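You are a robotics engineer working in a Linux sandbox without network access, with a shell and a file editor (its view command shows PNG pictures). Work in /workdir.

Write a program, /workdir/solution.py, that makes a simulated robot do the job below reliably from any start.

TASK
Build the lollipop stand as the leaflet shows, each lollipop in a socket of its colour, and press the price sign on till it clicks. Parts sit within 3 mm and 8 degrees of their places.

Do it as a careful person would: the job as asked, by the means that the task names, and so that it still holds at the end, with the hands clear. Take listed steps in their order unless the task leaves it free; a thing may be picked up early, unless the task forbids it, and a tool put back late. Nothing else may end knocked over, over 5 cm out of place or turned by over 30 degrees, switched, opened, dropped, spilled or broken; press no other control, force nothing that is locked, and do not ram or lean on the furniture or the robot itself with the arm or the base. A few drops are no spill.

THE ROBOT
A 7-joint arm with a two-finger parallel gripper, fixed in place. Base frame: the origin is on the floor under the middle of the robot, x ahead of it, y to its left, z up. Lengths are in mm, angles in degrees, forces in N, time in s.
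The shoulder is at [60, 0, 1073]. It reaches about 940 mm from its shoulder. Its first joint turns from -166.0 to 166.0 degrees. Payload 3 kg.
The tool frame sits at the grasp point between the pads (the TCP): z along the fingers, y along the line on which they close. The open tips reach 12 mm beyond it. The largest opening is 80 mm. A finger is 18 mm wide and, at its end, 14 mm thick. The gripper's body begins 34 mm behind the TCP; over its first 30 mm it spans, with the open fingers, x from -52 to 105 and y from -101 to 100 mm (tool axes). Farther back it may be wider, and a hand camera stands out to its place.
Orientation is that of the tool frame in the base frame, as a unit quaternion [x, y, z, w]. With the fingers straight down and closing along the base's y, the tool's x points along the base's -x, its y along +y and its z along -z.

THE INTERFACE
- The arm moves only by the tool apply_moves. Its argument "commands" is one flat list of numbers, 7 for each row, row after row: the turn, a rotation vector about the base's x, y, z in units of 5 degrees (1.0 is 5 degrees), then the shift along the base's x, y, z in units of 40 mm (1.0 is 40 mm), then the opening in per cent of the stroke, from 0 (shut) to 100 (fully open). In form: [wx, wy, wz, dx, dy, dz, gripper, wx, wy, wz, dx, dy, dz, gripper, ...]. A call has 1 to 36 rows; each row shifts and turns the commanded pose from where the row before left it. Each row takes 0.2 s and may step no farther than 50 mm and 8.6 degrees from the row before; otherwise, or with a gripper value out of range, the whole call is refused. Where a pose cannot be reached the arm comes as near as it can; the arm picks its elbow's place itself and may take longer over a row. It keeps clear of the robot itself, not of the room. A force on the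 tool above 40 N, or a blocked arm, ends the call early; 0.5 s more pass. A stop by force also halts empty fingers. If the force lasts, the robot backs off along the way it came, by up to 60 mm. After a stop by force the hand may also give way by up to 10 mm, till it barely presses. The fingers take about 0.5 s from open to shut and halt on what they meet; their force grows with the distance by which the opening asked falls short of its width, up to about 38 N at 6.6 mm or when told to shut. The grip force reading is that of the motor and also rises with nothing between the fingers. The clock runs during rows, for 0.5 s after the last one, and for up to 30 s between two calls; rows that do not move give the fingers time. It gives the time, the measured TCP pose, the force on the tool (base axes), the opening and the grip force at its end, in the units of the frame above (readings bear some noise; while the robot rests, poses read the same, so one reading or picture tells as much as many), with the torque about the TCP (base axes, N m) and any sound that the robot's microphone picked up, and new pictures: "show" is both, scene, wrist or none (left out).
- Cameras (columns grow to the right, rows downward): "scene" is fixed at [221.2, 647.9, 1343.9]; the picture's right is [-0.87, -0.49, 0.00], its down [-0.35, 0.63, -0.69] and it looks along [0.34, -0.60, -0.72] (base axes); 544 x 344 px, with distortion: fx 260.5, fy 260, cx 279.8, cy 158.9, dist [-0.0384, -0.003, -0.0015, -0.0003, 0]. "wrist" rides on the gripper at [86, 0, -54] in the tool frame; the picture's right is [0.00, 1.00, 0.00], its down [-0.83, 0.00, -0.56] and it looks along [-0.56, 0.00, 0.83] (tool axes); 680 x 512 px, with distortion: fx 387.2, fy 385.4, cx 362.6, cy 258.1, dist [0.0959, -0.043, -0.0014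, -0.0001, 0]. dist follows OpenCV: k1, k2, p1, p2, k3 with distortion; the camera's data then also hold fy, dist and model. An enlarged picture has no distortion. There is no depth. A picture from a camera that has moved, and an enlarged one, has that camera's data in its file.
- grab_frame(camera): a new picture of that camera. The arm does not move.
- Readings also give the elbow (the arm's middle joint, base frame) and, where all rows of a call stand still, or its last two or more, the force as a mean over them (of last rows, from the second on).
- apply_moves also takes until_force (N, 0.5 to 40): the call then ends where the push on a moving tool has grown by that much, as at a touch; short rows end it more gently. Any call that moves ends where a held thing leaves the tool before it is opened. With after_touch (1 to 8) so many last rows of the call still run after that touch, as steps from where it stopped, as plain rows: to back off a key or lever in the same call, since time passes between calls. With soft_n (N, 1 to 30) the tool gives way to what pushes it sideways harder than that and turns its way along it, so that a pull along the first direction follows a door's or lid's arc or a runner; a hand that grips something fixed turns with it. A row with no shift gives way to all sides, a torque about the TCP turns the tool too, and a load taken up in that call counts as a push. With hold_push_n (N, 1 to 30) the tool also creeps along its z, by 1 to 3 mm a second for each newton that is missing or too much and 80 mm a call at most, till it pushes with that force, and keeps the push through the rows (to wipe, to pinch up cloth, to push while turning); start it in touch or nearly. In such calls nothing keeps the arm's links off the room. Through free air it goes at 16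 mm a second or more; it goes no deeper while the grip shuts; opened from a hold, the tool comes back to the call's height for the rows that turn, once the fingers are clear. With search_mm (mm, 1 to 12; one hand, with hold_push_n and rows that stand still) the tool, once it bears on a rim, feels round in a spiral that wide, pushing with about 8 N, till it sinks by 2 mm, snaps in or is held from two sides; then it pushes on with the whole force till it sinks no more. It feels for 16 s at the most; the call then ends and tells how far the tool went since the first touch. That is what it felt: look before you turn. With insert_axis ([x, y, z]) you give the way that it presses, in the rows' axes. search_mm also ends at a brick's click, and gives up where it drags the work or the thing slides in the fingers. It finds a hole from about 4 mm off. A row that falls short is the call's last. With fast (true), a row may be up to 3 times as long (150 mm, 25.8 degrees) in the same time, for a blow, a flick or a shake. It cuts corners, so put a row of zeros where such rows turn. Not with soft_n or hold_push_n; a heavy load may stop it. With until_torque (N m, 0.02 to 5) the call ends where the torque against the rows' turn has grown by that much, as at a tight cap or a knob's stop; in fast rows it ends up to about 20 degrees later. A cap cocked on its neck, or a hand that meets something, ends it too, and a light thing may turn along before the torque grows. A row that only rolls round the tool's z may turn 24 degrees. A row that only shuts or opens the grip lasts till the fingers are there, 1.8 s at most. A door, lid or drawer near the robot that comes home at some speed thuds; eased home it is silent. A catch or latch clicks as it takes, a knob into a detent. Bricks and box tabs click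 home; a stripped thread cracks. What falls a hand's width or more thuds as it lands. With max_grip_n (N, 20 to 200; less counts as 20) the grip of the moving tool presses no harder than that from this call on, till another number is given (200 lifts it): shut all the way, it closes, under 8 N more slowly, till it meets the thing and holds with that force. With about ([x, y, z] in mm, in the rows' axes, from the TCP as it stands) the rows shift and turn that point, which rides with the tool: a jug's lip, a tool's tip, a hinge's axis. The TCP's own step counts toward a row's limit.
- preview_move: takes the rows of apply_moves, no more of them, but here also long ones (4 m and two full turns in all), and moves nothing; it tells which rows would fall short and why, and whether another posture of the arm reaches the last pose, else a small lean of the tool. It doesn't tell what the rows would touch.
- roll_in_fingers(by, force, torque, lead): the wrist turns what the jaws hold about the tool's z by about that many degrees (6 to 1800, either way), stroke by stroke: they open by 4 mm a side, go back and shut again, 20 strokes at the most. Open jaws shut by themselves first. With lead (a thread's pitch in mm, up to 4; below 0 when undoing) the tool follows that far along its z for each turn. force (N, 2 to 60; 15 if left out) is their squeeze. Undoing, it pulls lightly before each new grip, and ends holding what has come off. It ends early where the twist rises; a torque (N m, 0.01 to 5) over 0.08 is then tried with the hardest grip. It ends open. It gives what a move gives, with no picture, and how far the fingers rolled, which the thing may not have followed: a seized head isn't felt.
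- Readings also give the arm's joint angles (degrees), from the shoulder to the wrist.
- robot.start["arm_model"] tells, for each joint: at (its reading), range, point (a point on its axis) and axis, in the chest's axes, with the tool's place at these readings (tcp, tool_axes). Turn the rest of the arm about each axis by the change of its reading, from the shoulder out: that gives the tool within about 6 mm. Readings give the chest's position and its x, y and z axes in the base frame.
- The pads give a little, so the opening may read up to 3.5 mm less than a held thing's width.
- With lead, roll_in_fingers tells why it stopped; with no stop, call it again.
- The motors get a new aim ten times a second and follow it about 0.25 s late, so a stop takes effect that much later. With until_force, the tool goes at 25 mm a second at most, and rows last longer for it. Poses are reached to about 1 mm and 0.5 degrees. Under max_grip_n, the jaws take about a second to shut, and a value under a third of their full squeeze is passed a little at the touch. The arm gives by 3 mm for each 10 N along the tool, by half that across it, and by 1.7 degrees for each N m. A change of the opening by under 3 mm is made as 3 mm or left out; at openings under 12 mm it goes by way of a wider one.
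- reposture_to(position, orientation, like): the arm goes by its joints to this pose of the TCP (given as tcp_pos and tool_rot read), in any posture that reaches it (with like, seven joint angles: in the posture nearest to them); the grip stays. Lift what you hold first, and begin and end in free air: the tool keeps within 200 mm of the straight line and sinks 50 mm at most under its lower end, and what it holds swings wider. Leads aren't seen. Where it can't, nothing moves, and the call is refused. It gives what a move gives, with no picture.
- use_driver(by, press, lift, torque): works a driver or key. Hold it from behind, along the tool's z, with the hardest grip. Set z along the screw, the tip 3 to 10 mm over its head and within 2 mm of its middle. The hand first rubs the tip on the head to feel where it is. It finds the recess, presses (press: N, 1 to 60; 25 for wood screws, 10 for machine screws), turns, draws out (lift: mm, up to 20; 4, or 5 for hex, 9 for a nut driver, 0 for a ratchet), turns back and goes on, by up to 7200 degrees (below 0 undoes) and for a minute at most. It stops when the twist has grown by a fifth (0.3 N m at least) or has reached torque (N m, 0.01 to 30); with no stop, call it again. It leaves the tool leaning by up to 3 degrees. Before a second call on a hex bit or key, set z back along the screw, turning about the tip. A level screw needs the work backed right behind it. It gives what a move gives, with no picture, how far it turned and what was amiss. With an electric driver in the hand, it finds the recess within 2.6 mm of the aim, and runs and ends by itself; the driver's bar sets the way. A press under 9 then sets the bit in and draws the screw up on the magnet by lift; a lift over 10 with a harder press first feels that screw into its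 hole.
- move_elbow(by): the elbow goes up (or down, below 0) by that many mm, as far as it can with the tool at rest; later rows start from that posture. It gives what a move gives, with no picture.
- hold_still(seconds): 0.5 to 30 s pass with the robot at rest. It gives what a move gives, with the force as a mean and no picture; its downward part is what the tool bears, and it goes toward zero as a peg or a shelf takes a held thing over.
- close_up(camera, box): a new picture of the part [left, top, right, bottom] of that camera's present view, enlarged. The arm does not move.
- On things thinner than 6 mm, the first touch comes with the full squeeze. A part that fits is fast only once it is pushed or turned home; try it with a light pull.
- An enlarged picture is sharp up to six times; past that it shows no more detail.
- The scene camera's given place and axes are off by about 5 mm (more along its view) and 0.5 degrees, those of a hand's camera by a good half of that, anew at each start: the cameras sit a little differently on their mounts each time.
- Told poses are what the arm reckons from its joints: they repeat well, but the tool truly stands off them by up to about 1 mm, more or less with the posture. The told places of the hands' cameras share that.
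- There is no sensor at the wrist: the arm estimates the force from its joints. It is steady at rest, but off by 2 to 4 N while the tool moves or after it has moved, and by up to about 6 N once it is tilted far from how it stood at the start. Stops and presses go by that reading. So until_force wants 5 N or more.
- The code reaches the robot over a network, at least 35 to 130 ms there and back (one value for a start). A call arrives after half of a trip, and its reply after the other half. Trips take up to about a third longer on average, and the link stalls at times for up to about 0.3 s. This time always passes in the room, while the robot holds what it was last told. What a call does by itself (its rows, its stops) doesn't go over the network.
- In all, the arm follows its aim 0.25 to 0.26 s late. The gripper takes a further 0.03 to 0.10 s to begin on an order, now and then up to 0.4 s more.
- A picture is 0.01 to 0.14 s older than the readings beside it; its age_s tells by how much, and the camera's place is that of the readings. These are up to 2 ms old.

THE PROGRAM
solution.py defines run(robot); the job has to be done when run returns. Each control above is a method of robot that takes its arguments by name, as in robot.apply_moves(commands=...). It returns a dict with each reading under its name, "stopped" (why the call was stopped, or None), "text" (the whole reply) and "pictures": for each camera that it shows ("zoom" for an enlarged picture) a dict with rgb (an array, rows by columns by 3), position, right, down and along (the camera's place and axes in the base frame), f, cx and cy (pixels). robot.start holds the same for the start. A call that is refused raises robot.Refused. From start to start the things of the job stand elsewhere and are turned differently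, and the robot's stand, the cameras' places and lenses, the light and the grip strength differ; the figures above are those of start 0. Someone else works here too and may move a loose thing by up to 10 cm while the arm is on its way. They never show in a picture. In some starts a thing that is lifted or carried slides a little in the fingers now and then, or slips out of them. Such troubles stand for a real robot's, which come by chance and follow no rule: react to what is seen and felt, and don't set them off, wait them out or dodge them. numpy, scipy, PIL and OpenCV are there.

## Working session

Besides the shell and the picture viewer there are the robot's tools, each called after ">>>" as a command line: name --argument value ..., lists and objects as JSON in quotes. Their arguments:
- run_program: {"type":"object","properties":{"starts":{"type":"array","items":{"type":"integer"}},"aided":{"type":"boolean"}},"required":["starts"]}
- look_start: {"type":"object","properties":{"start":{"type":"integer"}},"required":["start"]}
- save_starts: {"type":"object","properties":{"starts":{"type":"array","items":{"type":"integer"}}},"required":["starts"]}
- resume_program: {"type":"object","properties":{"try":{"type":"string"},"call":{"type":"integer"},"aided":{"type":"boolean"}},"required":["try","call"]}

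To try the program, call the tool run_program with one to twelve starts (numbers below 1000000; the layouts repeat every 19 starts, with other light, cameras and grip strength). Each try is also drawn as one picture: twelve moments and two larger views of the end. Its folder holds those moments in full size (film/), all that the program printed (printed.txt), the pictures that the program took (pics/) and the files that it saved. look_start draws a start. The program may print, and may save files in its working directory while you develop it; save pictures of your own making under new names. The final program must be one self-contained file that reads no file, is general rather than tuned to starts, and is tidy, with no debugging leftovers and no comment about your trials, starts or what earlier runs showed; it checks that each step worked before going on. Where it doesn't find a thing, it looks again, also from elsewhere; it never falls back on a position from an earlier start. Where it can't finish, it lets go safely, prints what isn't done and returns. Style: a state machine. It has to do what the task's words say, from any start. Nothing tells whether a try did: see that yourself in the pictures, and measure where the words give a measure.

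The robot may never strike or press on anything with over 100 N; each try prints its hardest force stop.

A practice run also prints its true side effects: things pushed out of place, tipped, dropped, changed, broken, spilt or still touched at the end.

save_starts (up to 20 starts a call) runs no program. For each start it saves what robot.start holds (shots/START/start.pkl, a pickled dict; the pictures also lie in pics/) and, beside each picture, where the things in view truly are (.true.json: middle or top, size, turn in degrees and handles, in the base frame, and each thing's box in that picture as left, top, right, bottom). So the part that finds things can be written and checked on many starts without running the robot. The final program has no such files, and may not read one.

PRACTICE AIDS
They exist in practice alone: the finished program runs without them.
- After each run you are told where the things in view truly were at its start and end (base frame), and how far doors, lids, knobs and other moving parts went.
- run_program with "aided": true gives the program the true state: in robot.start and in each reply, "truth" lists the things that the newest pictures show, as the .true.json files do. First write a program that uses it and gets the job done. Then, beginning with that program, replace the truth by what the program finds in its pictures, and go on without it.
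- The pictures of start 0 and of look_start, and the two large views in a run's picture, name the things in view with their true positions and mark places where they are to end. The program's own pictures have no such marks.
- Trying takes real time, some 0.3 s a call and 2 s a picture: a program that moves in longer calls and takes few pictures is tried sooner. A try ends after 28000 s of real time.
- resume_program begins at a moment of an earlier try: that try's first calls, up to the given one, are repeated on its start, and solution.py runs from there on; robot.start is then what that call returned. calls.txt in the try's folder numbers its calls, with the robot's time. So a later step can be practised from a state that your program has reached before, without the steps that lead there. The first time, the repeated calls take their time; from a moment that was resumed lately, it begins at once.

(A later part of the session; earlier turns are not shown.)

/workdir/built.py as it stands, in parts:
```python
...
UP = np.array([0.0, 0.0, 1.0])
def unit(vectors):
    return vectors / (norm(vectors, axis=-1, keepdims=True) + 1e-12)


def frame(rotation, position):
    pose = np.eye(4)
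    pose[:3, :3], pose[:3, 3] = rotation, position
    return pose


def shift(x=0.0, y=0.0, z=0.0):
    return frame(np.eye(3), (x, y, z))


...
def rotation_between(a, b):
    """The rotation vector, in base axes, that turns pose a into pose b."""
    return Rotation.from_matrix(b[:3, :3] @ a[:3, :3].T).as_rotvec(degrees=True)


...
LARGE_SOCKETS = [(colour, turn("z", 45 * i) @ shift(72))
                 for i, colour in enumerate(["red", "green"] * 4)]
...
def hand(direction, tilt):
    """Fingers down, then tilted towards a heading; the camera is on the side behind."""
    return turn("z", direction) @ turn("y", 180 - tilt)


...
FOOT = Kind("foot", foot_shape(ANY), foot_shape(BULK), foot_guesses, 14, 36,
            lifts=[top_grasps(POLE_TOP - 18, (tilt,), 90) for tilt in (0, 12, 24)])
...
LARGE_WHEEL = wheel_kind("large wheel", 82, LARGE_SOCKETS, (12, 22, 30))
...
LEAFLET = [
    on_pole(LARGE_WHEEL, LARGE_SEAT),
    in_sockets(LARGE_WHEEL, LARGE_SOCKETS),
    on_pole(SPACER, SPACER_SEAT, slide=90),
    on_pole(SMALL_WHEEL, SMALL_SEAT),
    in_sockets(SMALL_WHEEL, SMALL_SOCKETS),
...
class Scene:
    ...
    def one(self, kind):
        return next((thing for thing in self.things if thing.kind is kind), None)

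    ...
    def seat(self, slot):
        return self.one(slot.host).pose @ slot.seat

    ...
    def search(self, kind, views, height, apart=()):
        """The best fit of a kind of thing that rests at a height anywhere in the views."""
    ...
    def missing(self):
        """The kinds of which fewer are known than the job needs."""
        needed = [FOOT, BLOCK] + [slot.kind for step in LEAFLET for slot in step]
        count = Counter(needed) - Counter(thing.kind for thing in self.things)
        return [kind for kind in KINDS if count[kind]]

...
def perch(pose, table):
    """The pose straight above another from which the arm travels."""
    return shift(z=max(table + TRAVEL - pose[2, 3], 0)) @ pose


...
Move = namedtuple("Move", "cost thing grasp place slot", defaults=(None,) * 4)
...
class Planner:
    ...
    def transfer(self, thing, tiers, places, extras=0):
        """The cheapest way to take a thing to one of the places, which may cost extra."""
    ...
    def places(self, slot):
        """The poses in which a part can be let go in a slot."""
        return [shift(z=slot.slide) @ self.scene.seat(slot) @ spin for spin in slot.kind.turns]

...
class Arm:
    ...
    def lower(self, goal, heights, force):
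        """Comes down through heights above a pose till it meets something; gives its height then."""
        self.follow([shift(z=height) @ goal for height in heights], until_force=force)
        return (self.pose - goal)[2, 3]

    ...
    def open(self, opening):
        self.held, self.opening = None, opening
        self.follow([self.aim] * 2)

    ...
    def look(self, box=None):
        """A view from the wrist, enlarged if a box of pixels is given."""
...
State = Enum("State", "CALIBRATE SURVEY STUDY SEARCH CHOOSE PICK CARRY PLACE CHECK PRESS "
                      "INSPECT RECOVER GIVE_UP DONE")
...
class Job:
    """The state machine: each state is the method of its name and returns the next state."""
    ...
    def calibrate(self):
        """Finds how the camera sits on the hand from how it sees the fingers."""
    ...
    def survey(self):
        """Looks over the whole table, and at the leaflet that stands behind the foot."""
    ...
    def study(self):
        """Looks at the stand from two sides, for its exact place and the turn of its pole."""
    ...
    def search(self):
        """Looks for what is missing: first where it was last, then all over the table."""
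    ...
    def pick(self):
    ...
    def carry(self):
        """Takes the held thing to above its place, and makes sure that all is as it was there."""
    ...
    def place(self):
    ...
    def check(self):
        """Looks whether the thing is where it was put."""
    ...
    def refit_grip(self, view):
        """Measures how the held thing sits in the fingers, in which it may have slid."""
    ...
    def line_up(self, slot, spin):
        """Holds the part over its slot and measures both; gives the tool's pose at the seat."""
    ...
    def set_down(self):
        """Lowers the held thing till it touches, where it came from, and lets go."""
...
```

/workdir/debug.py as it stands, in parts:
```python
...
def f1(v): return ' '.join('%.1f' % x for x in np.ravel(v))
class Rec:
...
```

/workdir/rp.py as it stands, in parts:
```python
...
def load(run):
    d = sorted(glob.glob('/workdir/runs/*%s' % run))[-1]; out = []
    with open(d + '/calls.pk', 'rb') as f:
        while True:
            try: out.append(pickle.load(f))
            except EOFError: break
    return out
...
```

View /workdir/tmp/v.png

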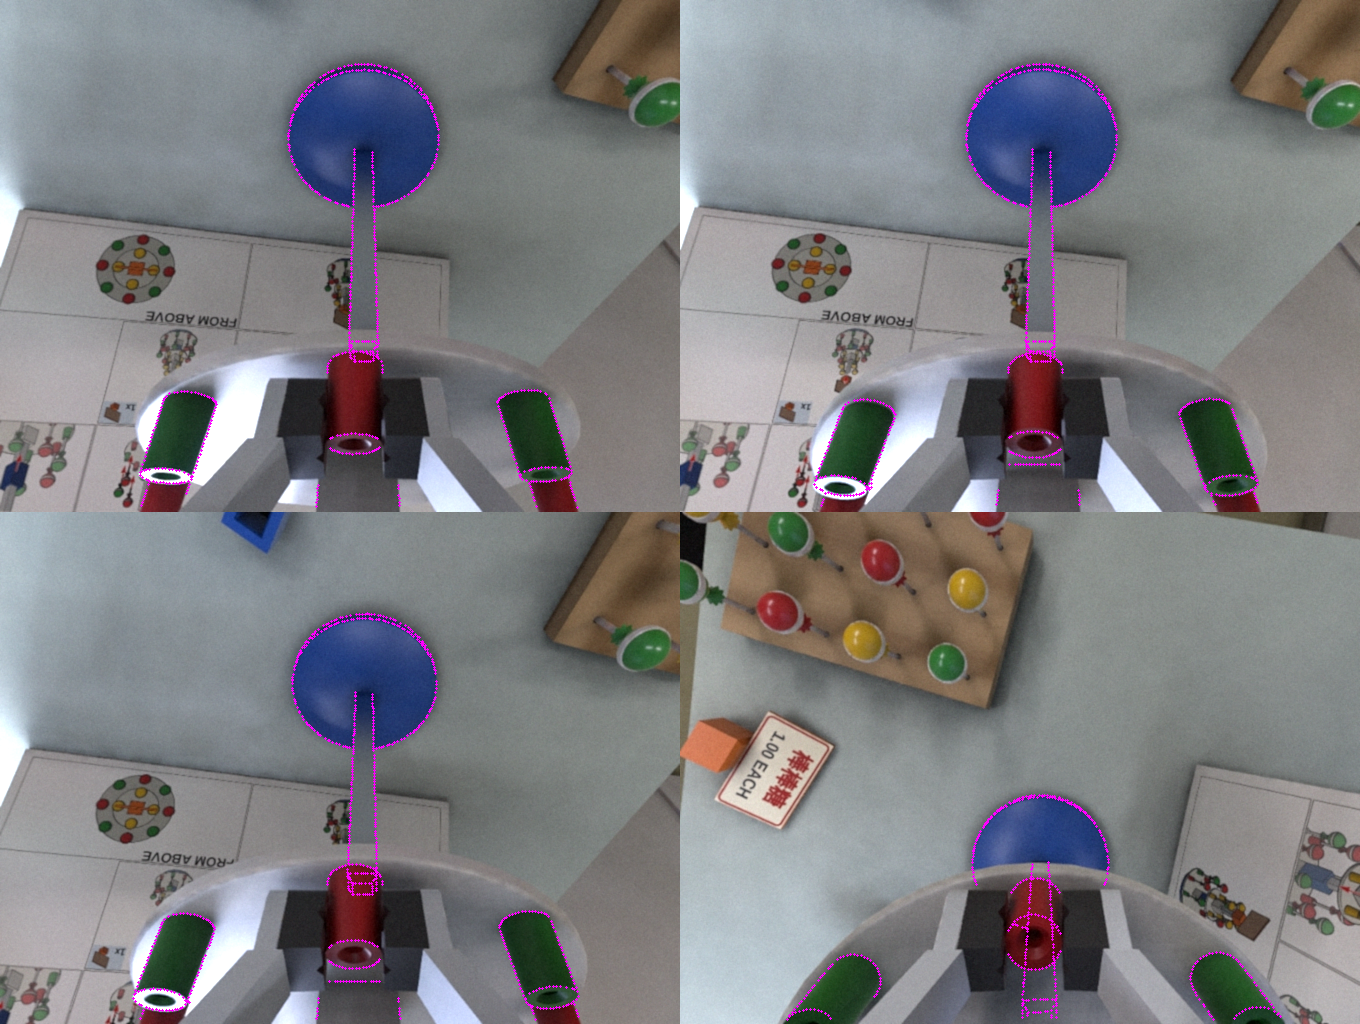

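```bash
cd /workdir && grep -A24 "PICK.*small wheel" runs/017_start24/log.txt | tail -9 | cut -c1-110; grep -A40 "PICK.*small wheel" runs/017_start24/log.txt | tail -16 | cut -c1-110; cat > exp1.py <<'E'

def experiment(job):
    scene, arm = job.scene, job.arm
    job.calibrate(); job.survey(); job.study()
    wheel = scene.one(LARGE_WHEEL); slot = LEAFLET[0][0]; out = open('exp.txt', 'w')
    variants = {'plain': [(22.5, 12, 0)], 'skew': [(20.5, 12, s) for s in (-50, 50)], 'flat': [(17.3, 0, 0)]}
    for name, vs in variants.items():
        tier = [place @ shift(z=z) @ hand(180 + skew, tilt) for _, place in LARGE_SOCKETS for z, tilt, skew in vs]
        for off in [(0, 0), (1.2, 0), (-1.2, 0), (0, 1.2), (0, -1.2), (2.4, 0), (-2.4, 0), (0, 2.4), (0, -2.4)]:
            try:
                if not arm.held:
                    job.planner.tried.clear()
                    move = job.planner.transfer(wheel, [tier], job.planner.places(slot))._replace(slot=slot)
                    if move.cost == np.inf: print(name, 'unreachable', file=out); break
                    job.move = move
                    while job.pick() is not State.CARRY: pass
                    job.carry()
                spin = frame(scene.seat(slot)[:3, :3].T @ job.move.place[:3, :3], 0)
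                goal = job.line_up(slot, spin)
                r = unit((scene.seat(slot) - goal)[:3, 3] * (1, 1, 0)); t = np.cross(UP, r)
                goal = shift(*off[0] * r + off[1] * t) @ goal
                arm.move(shift(z=slot.depth + 5) @ goal); e0 = (arm.pose - goal)[:3, 3]; g0 = arm.grip
                h = arm.lower(goal, np.arange(slot.depth + 3, slot.depth - 10.1, -1), 12); e1 = (arm.pose - goal)[:3, 3]; stopped = bool(arm.stopped)
                F = arm.robot.hold_still(seconds=0.5)['ft_force']
                arm.move(shift(z=slot.depth + 40) @ goal)
                view = arm.look()
                for _ in range(3): job.refit_grip(view)
                piv = rotation_between(g0, arm.grip)
                print(name, off, 'err r/t %.1f %.1f -> %.1f %.1f' % (e0 @ r, e0 @ t, e1 @ r, e1 @ t), 'in %.1f' % (slot.depth - h), 'stop' * stopped, 'F r/t/z %.1f %.1f %.1f' % (F @ r, F @ t, F[2]), 'pivot', f1(piv), 'foot', f1(scene.one(FOOT).pose[:3, 3]), file=out, flush=True)
                if norm(rotation_between(inv(job.move.grasp), arm.grip)) > 4 or off == (0, -2.4):
                    arm.move(perch(arm.aim, scene.table)); job.move = Move(0, wheel, place=job.origin); job.carry(); job.place(); job.check()
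            except (Setback, job.refusal) as e:
                print(name, off, 'setback', e, file=out, flush=True)
                if arm.held: job.set_down()
                if scene.missing(): job.search(); wheel = scene.one(LARGE_WHEEL)
def run(robot):
    job = Job(Rec(robot)); globals()['JOB'] = job
    experiment(job)
E
cat built.py debug.py exp1.py > solution.py
```

```text
    refit_grip small wheel s0.94 n156 at 685.1 265.6 1047.1 d -0.9 -0.5 0.2 -0.4 0.0 -0.4
    refit_grip small wheel s0.95 n156 at 685.1 265.6 1047.1 d -0.9 -0.9 0.2 -0.6 0.0 -0.7
== PLACE cpu 49 
 #267 apply 2 t=409.3 651.8 244.4 1006.5 F -0.4 -2.6 0.2 w 13.7 q 20 11 4 127 19 10 -25  
 #268 grab_frame
    refit_grip small wheel s0.94 n156 at 684.4 264.2 984.0 d 0.0 -0.1 -0.0 -0.1 0.0 -0.1
    refit_grip small wheel s0.94 n155 at 684.4 264.2 984.0 d 0.0 -0.4 -0.0 -0.2 0.0 -0.4
    refit foot s0.91 n178 at 685.2 264.3 739.6 d 0.6 0.3 0.9 0.0 0.0 -0.3
 #269 apply 1 t=410.6 652.2 244.3 972.9 F -0.8 -1.8 -1.6 w 13.7 q 19 15 6 128 22 6 -28  
 #270 apply 18 t=412.8 651.5 244.6 963.4 F -0.9 -3.7 -0.8 w 13.7 q 18 16 7 128 23 4 -29 stopped in row 8: the 
 #271 apply 2 t=413.8 652.8 244.8 1006.9 F -1.0 -2.3 -0.5 w 13.7 q 20 11 4 127 19 10 -25  
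 #272 grab_frame
    refit_grip small wheel s0.94 n154 at 685.8 265.0 985.0 d 0.0 -0.0 -0.0 -0.2 -0.4 -0.2
    refit_grip small wheel s0.94 n154 at 685.8 264.9 985.0 d 0.0 -0.1 -0.0 -0.3 -0.4 -0.4
    refit foot s0.91 n178 at 684.9 264.1 739.9 d -0.4 -0.2 0.3 0.0 0.0 -0.1
 #273 apply 1 t=414.9 652.5 245.0 972.5 F -1.2 -3.1 0.2 w 13.7 q 20 15 5 128 20 6 -26  
 #274 apply 18 t=416.9 652.7 244.0 964.4 F -1.4 -2.3 1.0 w 13.7 q 19 16 6 128 20 5 -26 stopped in row 7: the f
 #275 apply 2 t=417.9 652.4 245.3 1007.3 F -0.4 -1.7 -0.5 w 13.7 q 21 11 2 127 16 10 -22  
 #276 grab_frame
    refit_grip small wheel s0.94 n154 at 685.1 264.8 984.6 d 0.0 -0.1 -0.0 -0.1 -0.1 -0.2
    refit_grip small wheel s0.94 n154 at 685.1 264.7 984.6 d 0.0 -0.2 -0.0 -0.2 -0.1 -0.3
    refit foot s0.93 n176 at 684.4 263.9 740.0 d -0.4 -0.2 0.2 0.0 0.0 -0.1
 #277 apply 1 t=419.4 650.2 244.2 972.5 F -0.8 -2.2 -1.0 w 13.7 q 20 14 4 128 19 5 -24  
 #278 apply 18 t=425.8 651.0 244.8 865.2 F -0.9 -2.3 0.7 w 13.7 q 12 29 14 127 21 -8 -29 stopped in row 18: th
 #279 apply 2 t=427.0 651.0 244.8 865.2 F -0.7 -2.6 0.5 w 33.6 q 12 29 14 127 21 -8 -29  
```

>>> run_program --starts '[31,23,22]'

```text
start 31: the program ran to its end; ended at 687 s after 473 calls; force stops 0; side effects: none; picture: runs/018_start31/film.png
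truly, at the start (base frame, mm): lollipop stand foot middle [282.0, 649.0, 843.0], turned -76.0 degrees; large socket wheel middle [505.0, 653.0, 757.0], turned 6.0 degrees; square spacer middle [375.0, 540.0, 762.0], turned -19.0 degrees; small socket wheel middle [588.0, 446.0, 757.0], turned 24.0 degrees; strawberry lollipop middle [89.0, 488.0, 790.0], turned 179.0 degrees; apple lollipop middle [138.0, 371.0, 790.0], turned 179.0 degrees; strawberry lollipop middle [37.0, 546.0, 790.0], turned 180.0 degrees; apple lollipop middle [88.0, 430.0, 790.0], turned 180.0 degrees; strawberry lollipop middle [36.0, 373.0, 790.0], turned 179.0 degrees; apple lollipop middle [140.0, 545.0, 790.0], turned 179.0 degrees; strawberry lollipop middle [139.0, 431.0, 790.0], turned 179.0 degrees; apple lollipop middle [36.0, 490.0, 790.0], turned 179.0 degrees; mango lollipop middle [86.0, 371.0, 790.0], turned 179.0 degrees; mango lollipop middle [89.0, 546.0, 790.0], turned 180.0 degrees; mango lollipop middle [36.0, 431.0, 790.0], turned 179.0 degrees; mango lollipop middle [141.0, 488.0, 790.0], turned 179.0 degrees
truly, at the end (base frame, mm): lollipop stand foot middle [283.0, 649.0, 843.0], turned -75.0 degrees; large socket wheel middle [508.0, 661.0, 757.0], turned 7.0 degrees; square spacer middle [375.0, 540.0, 762.0], turned -19.0 degrees; small socket wheel middle [588.0, 446.0, 757.0], turned 24.0 degrees; strawberry lollipop middle [89.0, 488.0, 790.0], turned 179.0 degrees; strawberry lollipop middle [37.0, 546.0, 790.0], turned 180.0 degrees; apple lollipop middle [88.0, 430.0, 790.0], turned 180.0 degrees; strawberry lollipop middle [36.0, 373.0, 790.0], turned 179.0 degrees; apple lollipop middle [140.0, 545.0, 790.0], turned 179.0 degrees; strawberry lollipop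 middle [139.0, 431.0, 790.0], turned 179.0 degrees; apple lollipop middle [36.0, 490.0, 790.0], turned 179.0 degrees; mango lollipop middle [86.0, 371.0, 790.0], turned 179.0 degrees; mango lollipop middle [89.0, 546.0, 790.0], turned 180.0 degrees; mango lollipop middle [36.0, 431.0, 790.0], turned 179.0 degrees; mango lollipop middle [141.0, 488.0, 790.0], turned 179.0 degrees; leaflet middle [358.0, 873.0, 873.0], turned 5.0 degrees

start 23: the program ran to its end; ended at 519 s after 355 calls; force stops 1, the hardest at 78 N; side effects: none; picture: runs/018_start23/film.png
truly, at the start (base frame, mm): lollipop stand foot middle [441.0, 345.0, 843.0], turned 58.0 degrees; large socket wheel middle [617.0, 460.0, 757.0], turned 84.0 degrees; square spacer middle [322.0, 400.0, 762.0], turned 70.0 degrees; small socket wheel middle [724.0, 252.0, 757.0], turned 10.0 degrees; strawberry lollipop middle [266.0, 680.0, 790.0], turned 146.0 degrees; apple lollipop middle [243.0, 554.0, 790.0], turned 146.0 degrees; strawberry lollipop middle [255.0, 756.0, 790.0], turned 146.0 degrees; apple lollipop middle [234.0, 631.0, 790.0], turned 146.0 degrees; strawberry lollipop middle [158.0, 612.0, 790.0], turned 146.0 degrees; apple lollipop middle [340.0, 699.0, 790.0], turned 146.0 degrees; strawberry lollipop middle [277.0, 604.0, 790.0], turned 146.0 degrees; apple lollipop middle [223.0, 710.0, 790.0], turned 146.0 degrees; mango lollipop middle [199.0, 583.0, 790.0], turned 146.0 degrees; mango lollipop middle [299.0, 727.0, 790.0], turned 146.0 degrees; mango lollipop middle [191.0, 661.0, 790.0], turned 146.0 degrees; mango lollipop middle [309.0, 651.0, 790.0], turned 146.0 degrees
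truly, at the end (base frame, mm): lollipop stand foot middle [441.0, 345.0, 843.0], turned 58.0 degrees; large socket wheel middle [617.0, 463.0, 757.0], turned 84.0 degrees; square spacer middle [322.0, 400.0, 762.0], turned 70.0 degrees; small socket wheel middle [724.0, 252.0, 757.0], turned 10.0 degrees; strawberry lollipop middle [266.0, 680.0, 790.0], turned 146.0 degrees; apple lollipop middle [243.0, 554.0, 790.0], turned 146.0 degrees; strawberry lollipop middle [255.0, 756.0, 790.0], turned 146.0 degrees; apple lollipop middle [234.0, 631.0, 790.0], turned 146.0 degrees; strawberry lollipop middle [158.0, 612.0, 790.0], turned 146.0 degrees; apple lollipop middle [340.0, 699.0, 790.0], turned 146.0 degrees; strawberry lollipop middle [277.0, 604.0, 790.0], turned 146.0 degrees; apple lollipop middle [223.0, 710.0, 790.0], turned 146.0 degrees; mango lollipop middle [199.0, 583.0, 790.0], turned 146.0 degrees; mango lollipop middle [299.0, 727.0, 790.0], turned 146.0 degrees; mango lollipop middle [191.0, 661.0, 790.0], turned 146.0 degrees; mango lollipop middle [309.0, 651.0, 790.0], turned 146.0 degrees

start 22: the program crashed; ended at 290 s after 196 calls; force stops 0; side effects: none; picture: runs/018_start22/film.png
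truly, at the start (base frame, mm): lollipop stand foot middle [630.0, 313.0, 843.0], turned 53.0 degrees; large socket wheel middle [709.0, 132.0, 757.0], turned 51.0 degrees; square spacer middle [504.0, 284.0, 762.0], turned 129.0 degrees; small socket wheel middle [770.0, -72.0, 757.0], turned 15.0 degrees; strawberry lollipop middle [497.0, 443.0, 790.0], turned 138.0 degrees; apple lollipop middle [455.0, 323.0, 790.0], turned 138.0 degrees; strawberry lollipop middle [498.0, 521.0, 790.0], turned 138.0 degrees; apple lollipop middle [458.0, 400.0, 790.0], turned 138.0 degrees; strawberry lollipop middle [380.0, 393.0, 790.0], turned 138.0 degrees; apple lollipop middle [573.0, 451.0, 790.0], turned 138.0 degrees; strawberry lollipop middle [497.0, 367.0, 790.0], turned 138.0 degrees; apple lollipop middle [459.0, 480.0, 790.0], turned 138.0 degrees; mango lollipop middle [417.0, 358.0, 790.0], turned 138.0 degrees; mango lollipop middle [536.0, 486.0, 790.0], turned 138.0 degrees; mango lollipop middle [420.0, 436.0, 790.0], turned 138.0 degrees; mango lollipop middle [536.0, 408.0, 790.0], turned 138.0 degrees
truly, at the end (base frame, mm): lollipop stand foot middle [631.0, 313.0, 843.0], turned 53.0 degrees; large socket wheel middle [709.0, 118.0, 757.0], turned 51.0 degrees; square spacer middle [504.0, 284.0, 762.0], turned 129.0 degrees; small socket wheel middle [770.0, -72.0, 757.0], turned 15.0 degrees; strawberry lollipop middle [497.0, 443.0, 790.0], turned 138.0 degrees; apple lollipop middle [455.0, 323.0, 790.0], turned 138.0 degrees; strawberry lollipop middle [498.0, 521.0, 790.0], turned 138.0 degrees; apple lollipop middle [458.0, 400.0, 790.0], turned 138.0 degrees; strawberry lollipop middle [380.0, 393.0, 790.0], turned 138.0 degrees;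 apple lollipop middle [573.0, 451.0, 790.0], turned 138.0 degrees; strawberry lollipop middle [497.0, 367.0, 790.0], turned 138.0 degrees; apple lollipop middle [459.0, 480.0, 790.0], turned 138.0 degrees; mango lollipop middle [417.0, 358.0, 790.0], turned 138.0 degrees; mango lollipop middle [536.0, 486.0, 790.0], turned 138.0 degrees; mango lollipop middle [420.0, 436.0, 790.0], turned 138.0 degrees; mango lollipop middle [536.0, 408.0, 790.0], turned 138.0 degrees
Traceback (most recent call last):
  File "solution.py", line 1866, in experiment
    while job.pick() is not State.CARRY: pass
          ~~~~~~~~^^
  File "solution.py", line 1822, in g
    try: return f(self)
                ~^^^^^^
  File "solution.py", line 1533, in pick
    arm.move(perch(arm.aim, scene.table))
    ~~~~~~~~^^^^^^^^^^^^^^^^^^^^^^^^^^^^^
  File "solution.py", line 1344, in move
    if not self.follow(between(self.aim, goal, min(int(rows), 34) + 2)[1:], **options):
           ~~~~~~~~~~~^^^^^^^^^^^^^^^^^^^^^^^^^^^^^^^^^^^^^^^^^^^^^^^^^^^^^^^^^^^^^^^^
  File "solution.py", line 1339, in follow
    return self.note(self.robot.apply_moves(commands=np.ravel(rows).tolist(), **options), poses[-1])
           ~~~~~~~~~^^^^^^^^^^^^^^^^^^^^^^^^^^^^^^^^^^^^^^^^^^^^^^^^^^^^^^^^^^^^^^^^^^^^^^^^^^^^^^^^
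  File "solution.py", line 1329, in note
    raise Setback(f"the {self.held.kind.name} slipped out of the fingers")
<run_path>.Setback: the large wheel slipped out of the fingers

During handling of the above exception, another exception occurred:

Traceback (most recent call last):
  File "solution.py", line 1888, in run
    experiment(job)
    ~~~~~~~~~~^^^^^
  File "solution.py", line 1884, in experiment
    if arm.held: job.set_down()
                 ~~~~~~~~~~~~^^
  File "solution.py", line 1740, in set_down
    arm.move(perch(arm.aim, self.scene.table))
    ~~~~~~~~^^^^^^^^^^^^^^^^^^^^^^^^^^^^^^^^^^
  File "solution.py", line 1344, in move
    if not self.follow(between(self.aim, goal, min(int(rows), 34) + 2)[1:], **options):
           ~~~~~~~~~~~^^^^^^^^^^^^^^^^^^^^^^^^^^^^^^^^^^^^^^^^^^^^^^^^^^^^^^^^^^^^^^^^
  File "solution.py", line 1339, in follow
    return self.note(self.robot.apply_moves(commands=np.ravel(rows).tolist(), **options), poses[-1])
           ~~~~~~~~~^^^^^^^^^^^^^^^^^^^^^^^^^^^^^^^^^^^^^^^^^^^^^^^^^^^^^^^^^^^^^^^^^^^^^^^^^^^^^^^^
  File "solution.py", line 1329, in note
    raise Setback(f"the {self.held.kind.name} slipped out of the fingers")
<run_path>.Setback: the large wheel slipped out of the fingers
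```

```bash
cd /workdir && for s in 31 23 22; do echo == $s; cat runs/018_start$s/exp.txt; done
```

```text
== 31
plain (0, 0) err r/t -0.5 -0.1 -> -0.9 -0.2 in 10.1  F r/t/z 1.5 0.9 -0.5 pivot -0.1 -0.1 -0.3 foot 282.5 650.3 738.2
plain (1.2, 0) err r/t -0.6 -0.0 -> -2.2 -0.9 in 8.6  F r/t/z -4.5 -0.1 3.4 pivot -0.0 -5.2 -0.9 foot 282.5 650.1 738.1
plain (-1.2, 0) err r/t 0.2 -0.1 -> -0.1 -0.0 in 10.6  F r/t/z 1.7 -0.3 -0.3 pivot 0.1 -0.0 -0.5 foot 282.3 650.2 737.8
plain (0, 1.2) err r/t 0.6 -0.2 -> -0.8 -0.8 in 8.3  F r/t/z -4.3 0.3 2.3 pivot -0.1 -5.0 -0.7 foot 282.5 650.4 738.0
plain (0, -1.2) err r/t -0.0 -0.0 -> -1.6 -0.6 in 8.8  F r/t/z -3.2 1.0 2.0 pivot 0.1 -5.9 -1.3 foot 282.5 650.2 737.9
plain (2.4, 0) err r/t -0.4 -0.2 -> -2.1 -1.2 in 8.2  F r/t/z -5.6 0.3 3.1 pivot -0.1 -8.6 -0.6 foot 282.4 650.4 738.0
plain (-2.4, 0) err r/t -0.2 0.5 -> -0.2 0.4 in 9.3  F r/t/z 0.2 2.3 -0.1 pivot 0.1 -4.3 -0.3 foot 282.6 650.3 737.9
plain (0, 2.4) err r/t 0.1 -0.1 -> -1.5 0.3 in 9.0  F r/t/z -3.9 0.1 3.0 pivot 0.3 -5.8 0.7 foot 282.8 650.2 738.1
plain (0, -2.4) err r/t 0.3 -0.2 -> -1.6 -1.0 in 7.8  F r/t/z -4.0 1.2 2.4 pivot -0.4 -4.8 -2.9 foot 282.7 650.2 738.0
skew (0, 0) err r/t -0.3 -0.5 -> -1.3 -1.4 in 6.4  F r/t/z -4.1 2.1 4.6 pivot -0.7 -4.7 -2.7 foot 283.5 650.6 738.0
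skew (1.2, 0) err r/t 0.4 0.1 -> -1.3 -0.3 in 6.8  F r/t/z -5.8 0.9 4.3 pivot -0.5 -6.7 -0.9 foot 283.5 650.6 738.0
skew (-1.2, 0) err r/t 0.2 0.2 -> -0.0 0.5 in 10.0  F r/t/z 0.1 1.0 -0.6 pivot -0.3 -0.3 -0.5 foot 283.7 650.7 738.0
skew (0, 1.2) err r/t -0.3 0.1 -> -1.3 -0.6 in 7.1  F r/t/z -5.2 0.9 3.4 pivot -0.2 -5.3 -0.8 foot 283.4 650.6 738.0
skew (0, -1.2) err r/t -0.3 -0.5 -> -1.2 -0.8 in 9.6  F r/t/z -3.9 3.9 0.1 pivot -0.7 -2.7 -2.8 foot 283.3 650.4 738.2
skew (2.4, 0) err r/t 0.4 0.2 -> -1.0 -1.2 in 6.5  F r/t/z -6.0 0.4 5.0 pivot -0.2 -9.7 -2.0 foot 283.1 650.2 738.2
skew (-2.4, 0) err r/t 0.3 -0.5 -> 1.1 -0.5 in 10.3  F r/t/z 3.2 1.8 0.0 pivot -0.2 0.5 -0.3 foot 283.2 650.0 737.9
skew (0, 2.4) err r/t 0.8 0.6 -> -1.4 -1.4 in 7.1  F r/t/z -4.9 1.2 4.0 pivot -0.4 -3.5 -0.7 foot 283.1 650.5 738.1
skew (0, -2.4) err r/t 0.6 0.0 -> -1.3 -1.0 in 8.2  F r/t/z -4.2 1.0 3.7 pivot -0.4 -7.7 -4.5 foot 283.0 650.5 738.1
flat (0, 0) err r/t 0.6 -0.1 -> -1.1 -0.7 in 5.2 stop F r/t/z -3.3 1.2 1.7 pivot 0.1 -1.9 -0.4 foot 282.5 650.4 738.0
flat (1.2, 0) err r/t 1.2 0.5 -> -1.0 -0.2 in 2.3 stop F r/t/z -5.6 -0.2 1.9 pivot -0.0 -0.6 -0.0 foot 282.8 650.4 738.0
flat (-1.2, 0) err r/t 2.2 0.7 -> 0.6 0.7 in 10.7  F r/t/z -3.5 -0.2 -0.2 pivot -0.0 0.1 0.1 foot 282.6 650.3 738.1
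flat (0, 1.2) err r/t 2.2 0.6 -> 0.6 -0.0 in 1.4 stop F r/t/z -4.9 -1.1 2.0 pivot 0.0 -0.2 0.0 foot 282.8 650.5 738.2
flat (0, -1.2) err r/t 1.2 0.5 -> -0.2 0.5 in 2.7 stop F r/t/z -5.8 1.7 2.1 pivot -0.0 -0.1 -0.0 foot 282.9 650.2 738.1
flat (2.4, 0) err r/t 1.3 0.2 -> 2.9 -0.5 in -1.5 stop F r/t/z 1.0 -0.4 1.9 pivot -0.0 -0.1 -0.0 foot 283.0 650.3 738.1
flat (-2.4, 0) err r/t -1.0 1.2 -> 0.6 0.6 in 9.7  F r/t/z 4.6 -0.2 -0.6 pivot -0.0 0.0 0.0 foot 283.0 650.6 738.1
flat (0, 2.4) err r/t -0.7 0.5 -> -0.8 -0.2 in 10.7  F r/t/z -1.2 -3.5 0.3 pivot -0.1 1.1 1.3 foot 283.1 650.4 738.1
flat (0, -2.4) err r/t -1.0 0.3 -> -1.4 0.4 in 11.0  F r/t/z 0.8 -0.9 -0.8 pivot 0.1 -1.6 -2.0 foot 283.0 650.3 738.2
== 23
plain (0, 0) err r/t -0.0 -0.6 -> -0.4 -0.3 in 9.7  F r/t/z -0.7 0.4 -0.6 pivot -0.0 -0.0 -0.1 foot 440.1 345.5 738.3
plain (1.2, 0) err r/t -0.3 -0.3 -> -1.9 -0.6 in 8.1  F r/t/z -5.2 -0.9 3.4 pivot -0.0 -3.5 -0.3 foot 440.2 345.3 738.3
plain (-1.2, 0) err r/t 0.3 0.4 -> 0.3 -0.5 in 10.5  F r/t/z -0.3 -0.9 -1.3 pivot 0.0 0.5 0.3 foot 440.2 345.3 738.3
plain (0, 1.2) err r/t 0.2 0.1 -> 0.2 0.1 in 10.4  F r/t/z -0.1 -0.6 0.0 pivot 0.2 0.2 1.4 foot 440.2 345.1 738.3
plain (0, -1.2) err r/t 0.1 0.2 -> -0.1 0.3 in 10.3  F r/t/z -0.2 0.3 -1.3 pivot -0.0 -0.1 -0.1 foot 440.1 345.3 738.4
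plain (2.4, 0) err r/t 0.7 0.1 -> -1.7 -0.8 in 8.6  F r/t/z -5.8 -0.2 3.9 pivot -0.1 -5.8 -0.6 foot 440.4 345.2 738.4
plain (-2.4, 0) err r/t 0.8 0.1 -> 1.2 0.3 in 10.0  F r/t/z 2.3 1.1 -0.6 pivot 0.2 8.9 0.6 foot 440.3 345.4 738.2
plain (0, 2.4) err r/t -0.6 0.2 -> -0.6 0.0 in 9.9  F r/t/z 0.6 -0.4 -1.4 pivot 0.4 -0.7 2.0 foot 440.5 345.5 738.2
plain (0, -2.4) err r/t -0.3 0.1 -> -0.9 -0.1 in 10.3  F r/t/z -3.8 0.3 0.3 pivot -0.3 2.3 -1.3 foot 440.3 345.3 738.3
skew (0, 0) err r/t -0.2 -0.5 -> -0.6 -0.3 in 10.7  F r/t/z 0.9 -0.5 0.7 pivot 0.0 0.1 -0.0 foot 440.7 344.1 737.4
skew (1.2, 0) err r/t -0.7 -0.1 -> -1.4 0.4 in 9.7  F r/t/z -4.0 1.4 1.6 pivot 0.2 3.6 1.0 foot 440.6 344.1 737.3
skew (-1.2, 0) err r/t 0.3 0.3 -> 0.2 0.3 in 10.4  F r/t/z 1.2 0.7 0.4 pivot -0.0 -0.0 -0.0 foot 440.3 344.4 737.3
skew (0, 1.2) err r/t 0.0 0.5 -> -0.3 -0.3 in 10.8  F r/t/z 0.2 0.4 0.1 pivot 0.2 -0.1 0.5 foot 440.3 344.1 737.4
skew (0, -1.2) err r/t -0.4 -0.3 -> -1.0 0.2 in 10.2  F r/t/z 0.5 0.2 -0.2 pivot -0.2 0.7 -0.6 foot 440.3 343.9 737.4
skew (2.4, 0) err r/t -0.1 -0.2 -> -2.6 0.7 in 7.4  F r/t/z -4.5 2.3 6.1 pivot -0.4 -6.4 -0.6 foot 440.2 344.1 737.4
skew (-2.4, 0) err r/t 0.4 -0.1 -> 1.0 0.7 in 9.9  F r/t/z 4.3 2.7 1.6 pivot -0.1 -0.3 0.4 foot 440.3 344.2 737.5
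skew (0, 2.4) err r/t -0.4 0.1 -> -0.1 -0.1 in 10.2  F r/t/z 0.7 0.3 0.2 pivot 0.4 0.0 1.4 foot 440.2 344.3 737.5
skew (0, -2.4) err r/t -0.0 -0.6 -> -0.6 0.9 in 9.5  F r/t/z -1.8 2.4 2.0 pivot -0.4 0.4 -1.6 foot 440.1 344.2 737.5
flat (0, 0) err r/t 0.3 0.5 -> -0.2 0.1 in 10.6  F r/t/z 0.3 -1.5 -0.8 pivot 0.0 0.1 0.0 foot 440.5 344.9 737.6
flat (1.2, 0) err r/t 0.0 0.2 -> -1.1 0.3 in 10.2  F r/t/z -3.4 -0.7 1.1 pivot 0.0 -0.1 0.0 foot 440.6 345.2 737.7
flat (-1.2, 0) err r/t -0.3 0.4 -> 0.1 0.1 in 10.9  F r/t/z 0.3 -0.3 -0.3 pivot 0.0 0.1 0.0 foot 440.9 345.3 737.8
flat (0, 1.2) err r/t 0.3 0.1 -> -0.6 -0.4 in 10.4  F r/t/z 0.3 -4.5 0.1 pivot 0.0 -0.2 0.2 foot 440.7 345.3 737.8
flat (0, -1.2) err r/t 0.5 -0.0 -> -0.2 0.6 in 10.8  F r/t/z -0.3 -0.7 -0.4 pivot -0.0 0.0 -0.0 foot 440.8 345.3 737.8
flat (2.4, 0) err r/t 0.3 0.5 -> -0.7 -0.0 in 1.6 stop F r/t/z -6.7 -0.3 5.0 pivot -0.0 -0.2 -0.0 foot 440.8 345.3 737.8
flat (-2.4, 0) err r/t 0.1 0.6 -> 1.8 0.0 in 10.2  F r/t/z 4.5 -0.3 0.5 pivot 0.0 0.0 -0.0 foot 440.4 345.0 737.8
flat (0, 2.4) err r/t 0.6 0.5 -> 0.6 -0.8 in 2.7 stop F r/t/z 1.4 -3.4 0.9 pivot 0.0 -0.2 0.2 foot 440.6 345.3 737.8
flat (0, -2.4) err r/t 0.2 1.3 -> -0.2 0.8 in 10.2  F r/t/z -0.8 -1.2 -0.5 pivot -0.0 0.1 0.0 foot 440.5 345.5 737.9
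== 22
plain (0, 0) err r/t 0.2 0.4 -> -0.3 0.2 in 9.4  F r/t/z 1.2 -0.1 -1.1 pivot 0.0 -0.0 0.0 foot 630.5 313.7 738.1
plain (1.2, 0) err r/t -0.3 0.2 -> -1.1 -0.3 in 9.0  F r/t/z -4.8 1.5 2.7 pivot 0.1 -6.0 -0.0 foot 630.4 313.6 738.1
plain (-1.2, 0) err r/t -0.1 0.7 -> 0.2 -0.1 in 10.1  F r/t/z 0.6 -0.2 -0.2 pivot 0.0 0.5 0.1 foot 630.6 313.6 738.1
plain (0, 1.2) err r/t -0.3 0.3 -> -0.1 -0.1 in 10.1  F r/t/z -0.0 0.4 -1.0 pivot 0.2 -0.3 1.0 foot 630.2 313.4 738.1
plain (0, -1.2) err r/t 0.7 -0.5 -> -0.3 -0.0 in 9.7  F r/t/z 0.4 -0.1 -0.8 pivot -0.1 0.5 -0.3 foot 630.4 313.4 738.2
plain (2.4, 0) err r/t -0.4 0.6 -> -0.9 -0.1 in 8.3  F r/t/z -4.8 0.9 3.8 pivot -0.0 -6.7 -0.0 foot 630.4 313.6 738.2
plain (-2.4, 0) err r/t -0.0 -0.5 -> 0.2 -0.4 in 8.8  F r/t/z 3.8 1.0 0.9 pivot 0.1 -4.1 0.1 foot 630.4 313.6 738.1
plain (0, 2.4) err r/t 0.3 0.5 -> -1.0 0.1 in 8.7  F r/t/z -3.1 1.0 3.7 pivot 0.3 -4.6 1.7 foot 630.4 313.7 738.1
plain (0, -2.4) err r/t -0.0 0.0 -> -1.3 -0.6 in 8.2  F r/t/z -3.0 1.4 3.4 pivot -0.3 -4.3 -1.7 foot 630.4 313.6 738.3
skew (0, 0) setback the large wheel slipped out of the fingers
```

```bash
cd /workdir && tail -9 runs/018_start22/log.txt | cut -c1-250; grep -n "stopped\|thud" runs/018_start23/log.txt | grep -v "as much as was asked" | cut -c1-300;  grep -B7 -A5 "stopped" runs/018_start23/log.txt | grep -B7 -A5 "above\|exceed\|40 N" | cut -c1-200 | head -40; python - <<'E'
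import rp
c=rp.load('018_start22')
for n in (-3,-2,-1): print(c[n][0], {k:v for k,v in c[n][2].items() if k in('text',)})
E
```

```text
 #190 grab_frame
    refit large wheel s0.81 n604 at 708.3 136.0 740.3 d -0.0 -0.0 0.0 -0.0 0.0 0.0
 #191 apply 1 t=280.0 715.3 64.6 855.3 F 0.6 1.0 0.5 w 33.9 q 2 32 4 110 12 30 -52  
 #192 apply 19 t=284.4 715.8 64.2 762.6 F 1.2 1.6 0.7 w 33.9 q 2 44 4 106 15 22 -56  
 #193 apply 2 t=285.6 715.7 64.3 762.6 F 1.0 1.6 0.9 w 13.8 q 2 44 4 106 15 22 -56  
 #194 apply 4 t=287.0 715.5 64.8 792.1 F 1.2 1.0 -2.1 w 13.8 q 2 40 3 108 14 24 -54  
 #195 apply 7 t=288.3 715.5 64.2 915.5 F 0.4 0.9 -1.0 w 0.0 q 3 26 2 110 12 36 -51 stopped in row 4: the held thing left the tool; the commanded pose is now the measured one 
!! Setback the large wheel slipped out of the fingers
 #196 apply 4 t=289.7 715.3 63.6 1070.0 F -0.5 2.0 -2.2 w 0.0 q 2 14 2 102 10 55 -47  
525: #279 apply 2 t=425.6 610.2 390.1 757.2 F 0.7 -1.4 0.5 w 14.4 q 35 48 0 95 -0 37 -49 stopped in row 1: the force on the tool passed its limit at 78 N (the readings are from after the stop); the commanded pose is now the measured one 
apply_moves {'text': "t: 287.0\ntcp_pos: [715.5, 64.8, 792.1]\ntool_rot: [-0.391, 0.914, 0.04, 0.097]\nft_force: [1.2, 1.0, -2.1]\nwrist_torque: [-0.03, 0.2, -0.07]\ngripper_width: 13.8\ngrasp_force: 38.0\njoint angles: [2.2, 39.7, 3.2, 107.9, 14.5, 24.0, -54.5]\nelbow: [324.9, 14.9, 1263.0]\njoints allow a turn about the tool's z of: [200.0, -200.0]\nchest position: [-0.0, -0.2, 1072.9]\nchest axes: [[1.0, 0.0, 0.0], [0.0, 1.0, 0.0], [0.0, 0.0, 1.0]]"}
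apply_moves {'text': "t: 288.3\ntcp_pos: [715.5, 64.2, 915.5]\ntool_rot: [-0.39, 0.915, 0.041, 0.097]\nft_force: [0.4, 0.9, -1.0]\nwrist_torque: [0.07, 0.07, 0.06]\ngripper_width: 0.0\ngrasp_force: 29.5\njoint angles: [2.6, 25.8, 2.1, 109.6, 12.1, 36.1, -51.2]\nelbow: [271.0, 12.1, 1321.9]\njoints allow a turn about the tool's z of: [190.0, -200.0]\nchest position: [-0.0, -0.2, 1072.9]\nchest axes: [[1.0, 0.0, 0.0], [0.0, 1.0, 0.0], [0.0, 0.0, 1.0]]\nstopped in row 4: the held thing left the tool; the commanded pose is now the measured one"}
apply_moves {'text': "t: 289.7\ntcp_pos: [715.3, 63.6, 1070.0]\ntool_rot: [-0.39, 0.915, 0.041, 0.097]\nft_force: [-0.5, 2.0, -2.2]\nwrist_torque: [-0.1, -0.07, 0.0]\ngripper_width: 0.0\ngrasp_force: 29.3\njoint angles: [2.4, 14.5, 1.5, 102.1, 9.5, 54.8, -47.3]\nelbow: [218.8, 9.1, 1358.0]\njoints allow a turn about the tool's z of: [170.0, -160.0]\nchest position: [0.1, -0.2, 1072.9]\nchest axes: [[1.0, 0.0, -0.0001], [0.0, 1.0, 0.0], [0.0001, 0.0, 1.0]]"}
```

```bash
cd /workdir && sed -n '512,530p' runs/018_start23/log.txt | cut -c1-140; sed -n '240,256p' <(grep -v "^   " runs/017_start26/log.txt) >/dev/null; grep -B12 -A12 "fingers missed" runs/017_start26/log.txt | cut -c1-140;  grep -B8 -A10 "fell short" runs/017_start30/log.txt | cut -c1-140; grep -B5 -A6 "REFUSED" runs/017_start29/log.txt | cut -c1-140
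```

```text
 #270 apply 3 t=412.8 662.6 407.5 784.2 F 1.1 0.0 0.4 w 33.8 q 30 51 4 88 12 35 -59  
 #271 apply 8 t=415.0 662.5 407.5 1070.4 F 0.8 0.3 -0.6 w 33.8 q 28 28 4 81 8 63 -53  
== CHECK cpu 39 
 #272 grab_frame
== PICK cpu 39 ('large wheel', 'cost 4.5', 'slot')
 #273 repos 0 t=416.5 610.2 391.7 1069.4 F 0.9 -0.3 1.8 w 33.8 q 33 23 3 87 -1 70 -48  
 #274 grab_frame
    refresh foot s0.94 n99 at 439.5 345.0 737.3 d -0.6 0.8 -0.1 -0.0 -0.1 0.1
 #275 apply 6 t=418.7 610.1 391.0 855.4 F 0.7 -0.8 1.9 w 33.8 q 34 37 1 98 -1 45 -48  
 #276 grab_frame
    refit large wheel s0.94 n417 at 617.4 462.7 739.8 d 0.0 -0.0 0.0 -0.0 -0.0 -0.0
 #277 apply 1 t=420.0 609.9 390.9 855.0 F 0.4 -0.6 1.1 w 33.8 q 34 37 1 98 -1 45 -48  
 #278 apply 20 t=424.6 610.1 390.8 757.2 F 0.7 0.3 0.5 w 33.8 q 35 48 0 95 -0 37 -49  
 #279 apply 2 t=425.6 610.2 390.1 757.2 F 0.7 -1.4 0.5 w 14.4 q 35 48 0 95 -0 37 -49 stopped in row 1: the force on the tool passed its limi
 #280 apply 4 t=427.0 610.0 390.4 787.7 F -0.1 -0.4 -2.1 w 14.4 q 35 44 0 96 -1 39 -48  
 #281 apply 8 t=429.3 610.4 389.7 1069.0 F -0.3 -0.4 -1.2 w 14.4 q 33 23 2 88 -1 70 -48  
== CARRY cpu 40 
 #282 repos 0 t=431.7 401.4 282.9 1069.4 F 0.9 0.5 -0.2 w 14.4 q 39 -18 0 138 -0 60 -19  
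 #283 grab_frame
    seated green lollipop s0.99 n36 at 285.9 559.1 840.8 d -1.0 -1.8 -1.6 -0.0 -0.0 0.0
== CHOOSE cpu 48 
== PICK cpu 48 ('spacer', 'cost 1.0', 'slot')
 #238 repos 0 t=373.0 502.2 512.1 1071.3 F -1.2 1.3 0.5 w 35.9 q 50 23 -1 87 1 70 -36  
 #239 grab_frame
    refresh large wheel s0.78 n237 at 324.3 624.0 762.1 d 0.1 0.2 -0.3 -0.1 0.1 -0.0
 #240 apply 6 t=375.3 501.6 513.8 856.3 F -0.2 -0.5 0.7 w 45.8 q 49 37 1 97 -1 45 -34  
 #241 grab_frame
    refit spacer s0.89 n141 at 501.0 513.1 740.4 d -0.0 -0.0 0.1 -0.0 0.0 -0.0
 #242 apply 1 t=376.5 501.1 513.0 856.2 F -0.5 0.8 0.2 w 45.8 q 49 37 1 98 -1 45 -34  
 #243 apply 14 t=379.9 501.4 513.1 785.7 F -0.4 0.1 0.2 w 45.8 q 48 45 1 96 -1 39 -34  
 #244 apply 2 t=381.1 501.3 513.0 785.8 F -0.4 0.2 0.3 w 0.0 q 48 45 1 96 -1 39 -34  
!! Setback the fingers missed the spacer
== RECOVER cpu 49 
 #245 apply 2 t=382.4 501.3 513.0 785.7 F -0.5 0.2 0.2 w 12.0 q 48 45 1 96 -1 39 -34  
 #246 apply 8 t=384.6 501.3 512.1 1070.3 F -0.8 -0.4 0.1 w 12.0 q 46 23 3 88 -2 70 -34  
== CHOOSE cpu 49 
== PICK cpu 49 ('spacer', 'cost 1.6', 'slot')
 #247 repos 0 t=387.7 500.3 512.9 1070.5 F -0.5 -0.4 0.2 w 12.0 q 50 23 -0 87 -0 70 55  
 #248 grab_frame
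    refresh spacer s0.10 n60 at 499.9 515.6 740.4 d -1.1 2.5 -0.0 -0.0 -0.0 0.4
== CHOOSE cpu 50 
== PICK cpu 50 ('spacer', 'cost 2.1', 'slot')
 #249 repos 0 t=393.6 510.6 596.5 1071.2 F 0.2 0.0 0.2 w 12.0 q 52 40 2 59 -1 81 -110  
 #250 grab_frame
 #227 grab_frame
 #228 repos 0 t=336.5 664.5 312.6 1070.2 F -1.5 -1.2 -1.2 w 45.9 q 17 33 3 74 28 88 -117  
 #229 apply 6 t=338.5 665.0 312.1 855.3 F -0.8 -1.6 -0.4 w 33.8 q 18 46 3 83 30 68 -128  
 #230 grab_frame
    refresh large wheel s0.71 n168 at 377.9 517.8 761.4 d -1.6 1.7 -0.4 -0.1 -0.0 0.1
    refit small wheel s0.87 n343 at 639.2 341.5 739.9 d -0.0 0.0 0.0 0.0 0.0 0.0
 #231 apply 1 t=339.7 665.0 313.2 855.5 F -0.5 -1.5 -0.8 w 33.8 q 18 46 3 83 30 68 -128  
 #232 apply 19 t=344.1 665.4 313.7 774.8 F 0.8 -1.1 -1.7 w 33.8 q 18 55 3 80 31 63 -131 stopped in row 19: the force on the tool changed by 
!! Setback the hand fell short of its aim (stopped in row 19: the force on the tool changed by as much as was asked; the commanded pose now 
== RECOVER cpu 48 
 #233 apply 2 t=345.3 664.5 313.7 774.8 F 0.2 -0.9 -0.8 w 45.9 q 18 54 3 80 31 63 -131  
 #234 apply 8 t=347.4 663.9 313.8 1070.1 F 0.1 -0.5 -1.6 w 45.9 q 16 33 3 74 28 88 -117  
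== CHOOSE cpu 48 
== PICK cpu 48 ('small wheel', 'cost 7.7', 'slot')
 #235 repos 0 t=351.2 580.3 306.4 1070.6 F -0.4 -0.4 -0.4 w 45.9 q 31 10 -1 106 0 64 -0  
 #236 grab_frame
    refresh small wheel s0.12 n164 at 642.0 343.4 740.0 d 2.8 1.9 0.0 -0.0 0.0 -0.7
== CHOOSE cpu 49 
== PICK cpu 49 ('small wheel', 'cost 6.8', 'slot')
 #350 apply 18 t=507.7 605.9 256.2 766.6 F -1.1 2.6 0.0 w 49.5 q 32 41 -3 106 -30 44 -48  
 #351 apply 2 t=508.9 606.0 256.2 766.7 F 0.8 1.8 -0.1 w 32.1 q 32 41 -3 106 -30 44 -48  
 #352 apply 4 t=510.2 605.3 255.9 796.7 F -0.9 2.8 -1.5 w 32.1 q 32 37 -2 108 -29 46 -49  
 #353 apply 7 t=512.2 604.8 255.7 1070.4 F 0.3 0.8 0.5 w 32.1 q 30 14 2 100 -23 75 -62  
== CARRY cpu 60 
354 reposture_to REFUSED it found no way there; nothing moved
!! Refused it found no way there; nothing moved
== RECOVER cpu 60 
 #355 apply 1 t=513.1 604.8 255.8 1070.0 F 0.2 1.3 0.5 w 32.1 q 30 14 2 100 -23 75 -62  
== CARRY cpu 60 
 #356 repos 0 t=516.3 597.2 439.8 1069.6 F -2.2 -3.5 0.6 w 32.1 q 20 42 3 76 71 100 -120  
 #357 grab_frame
```

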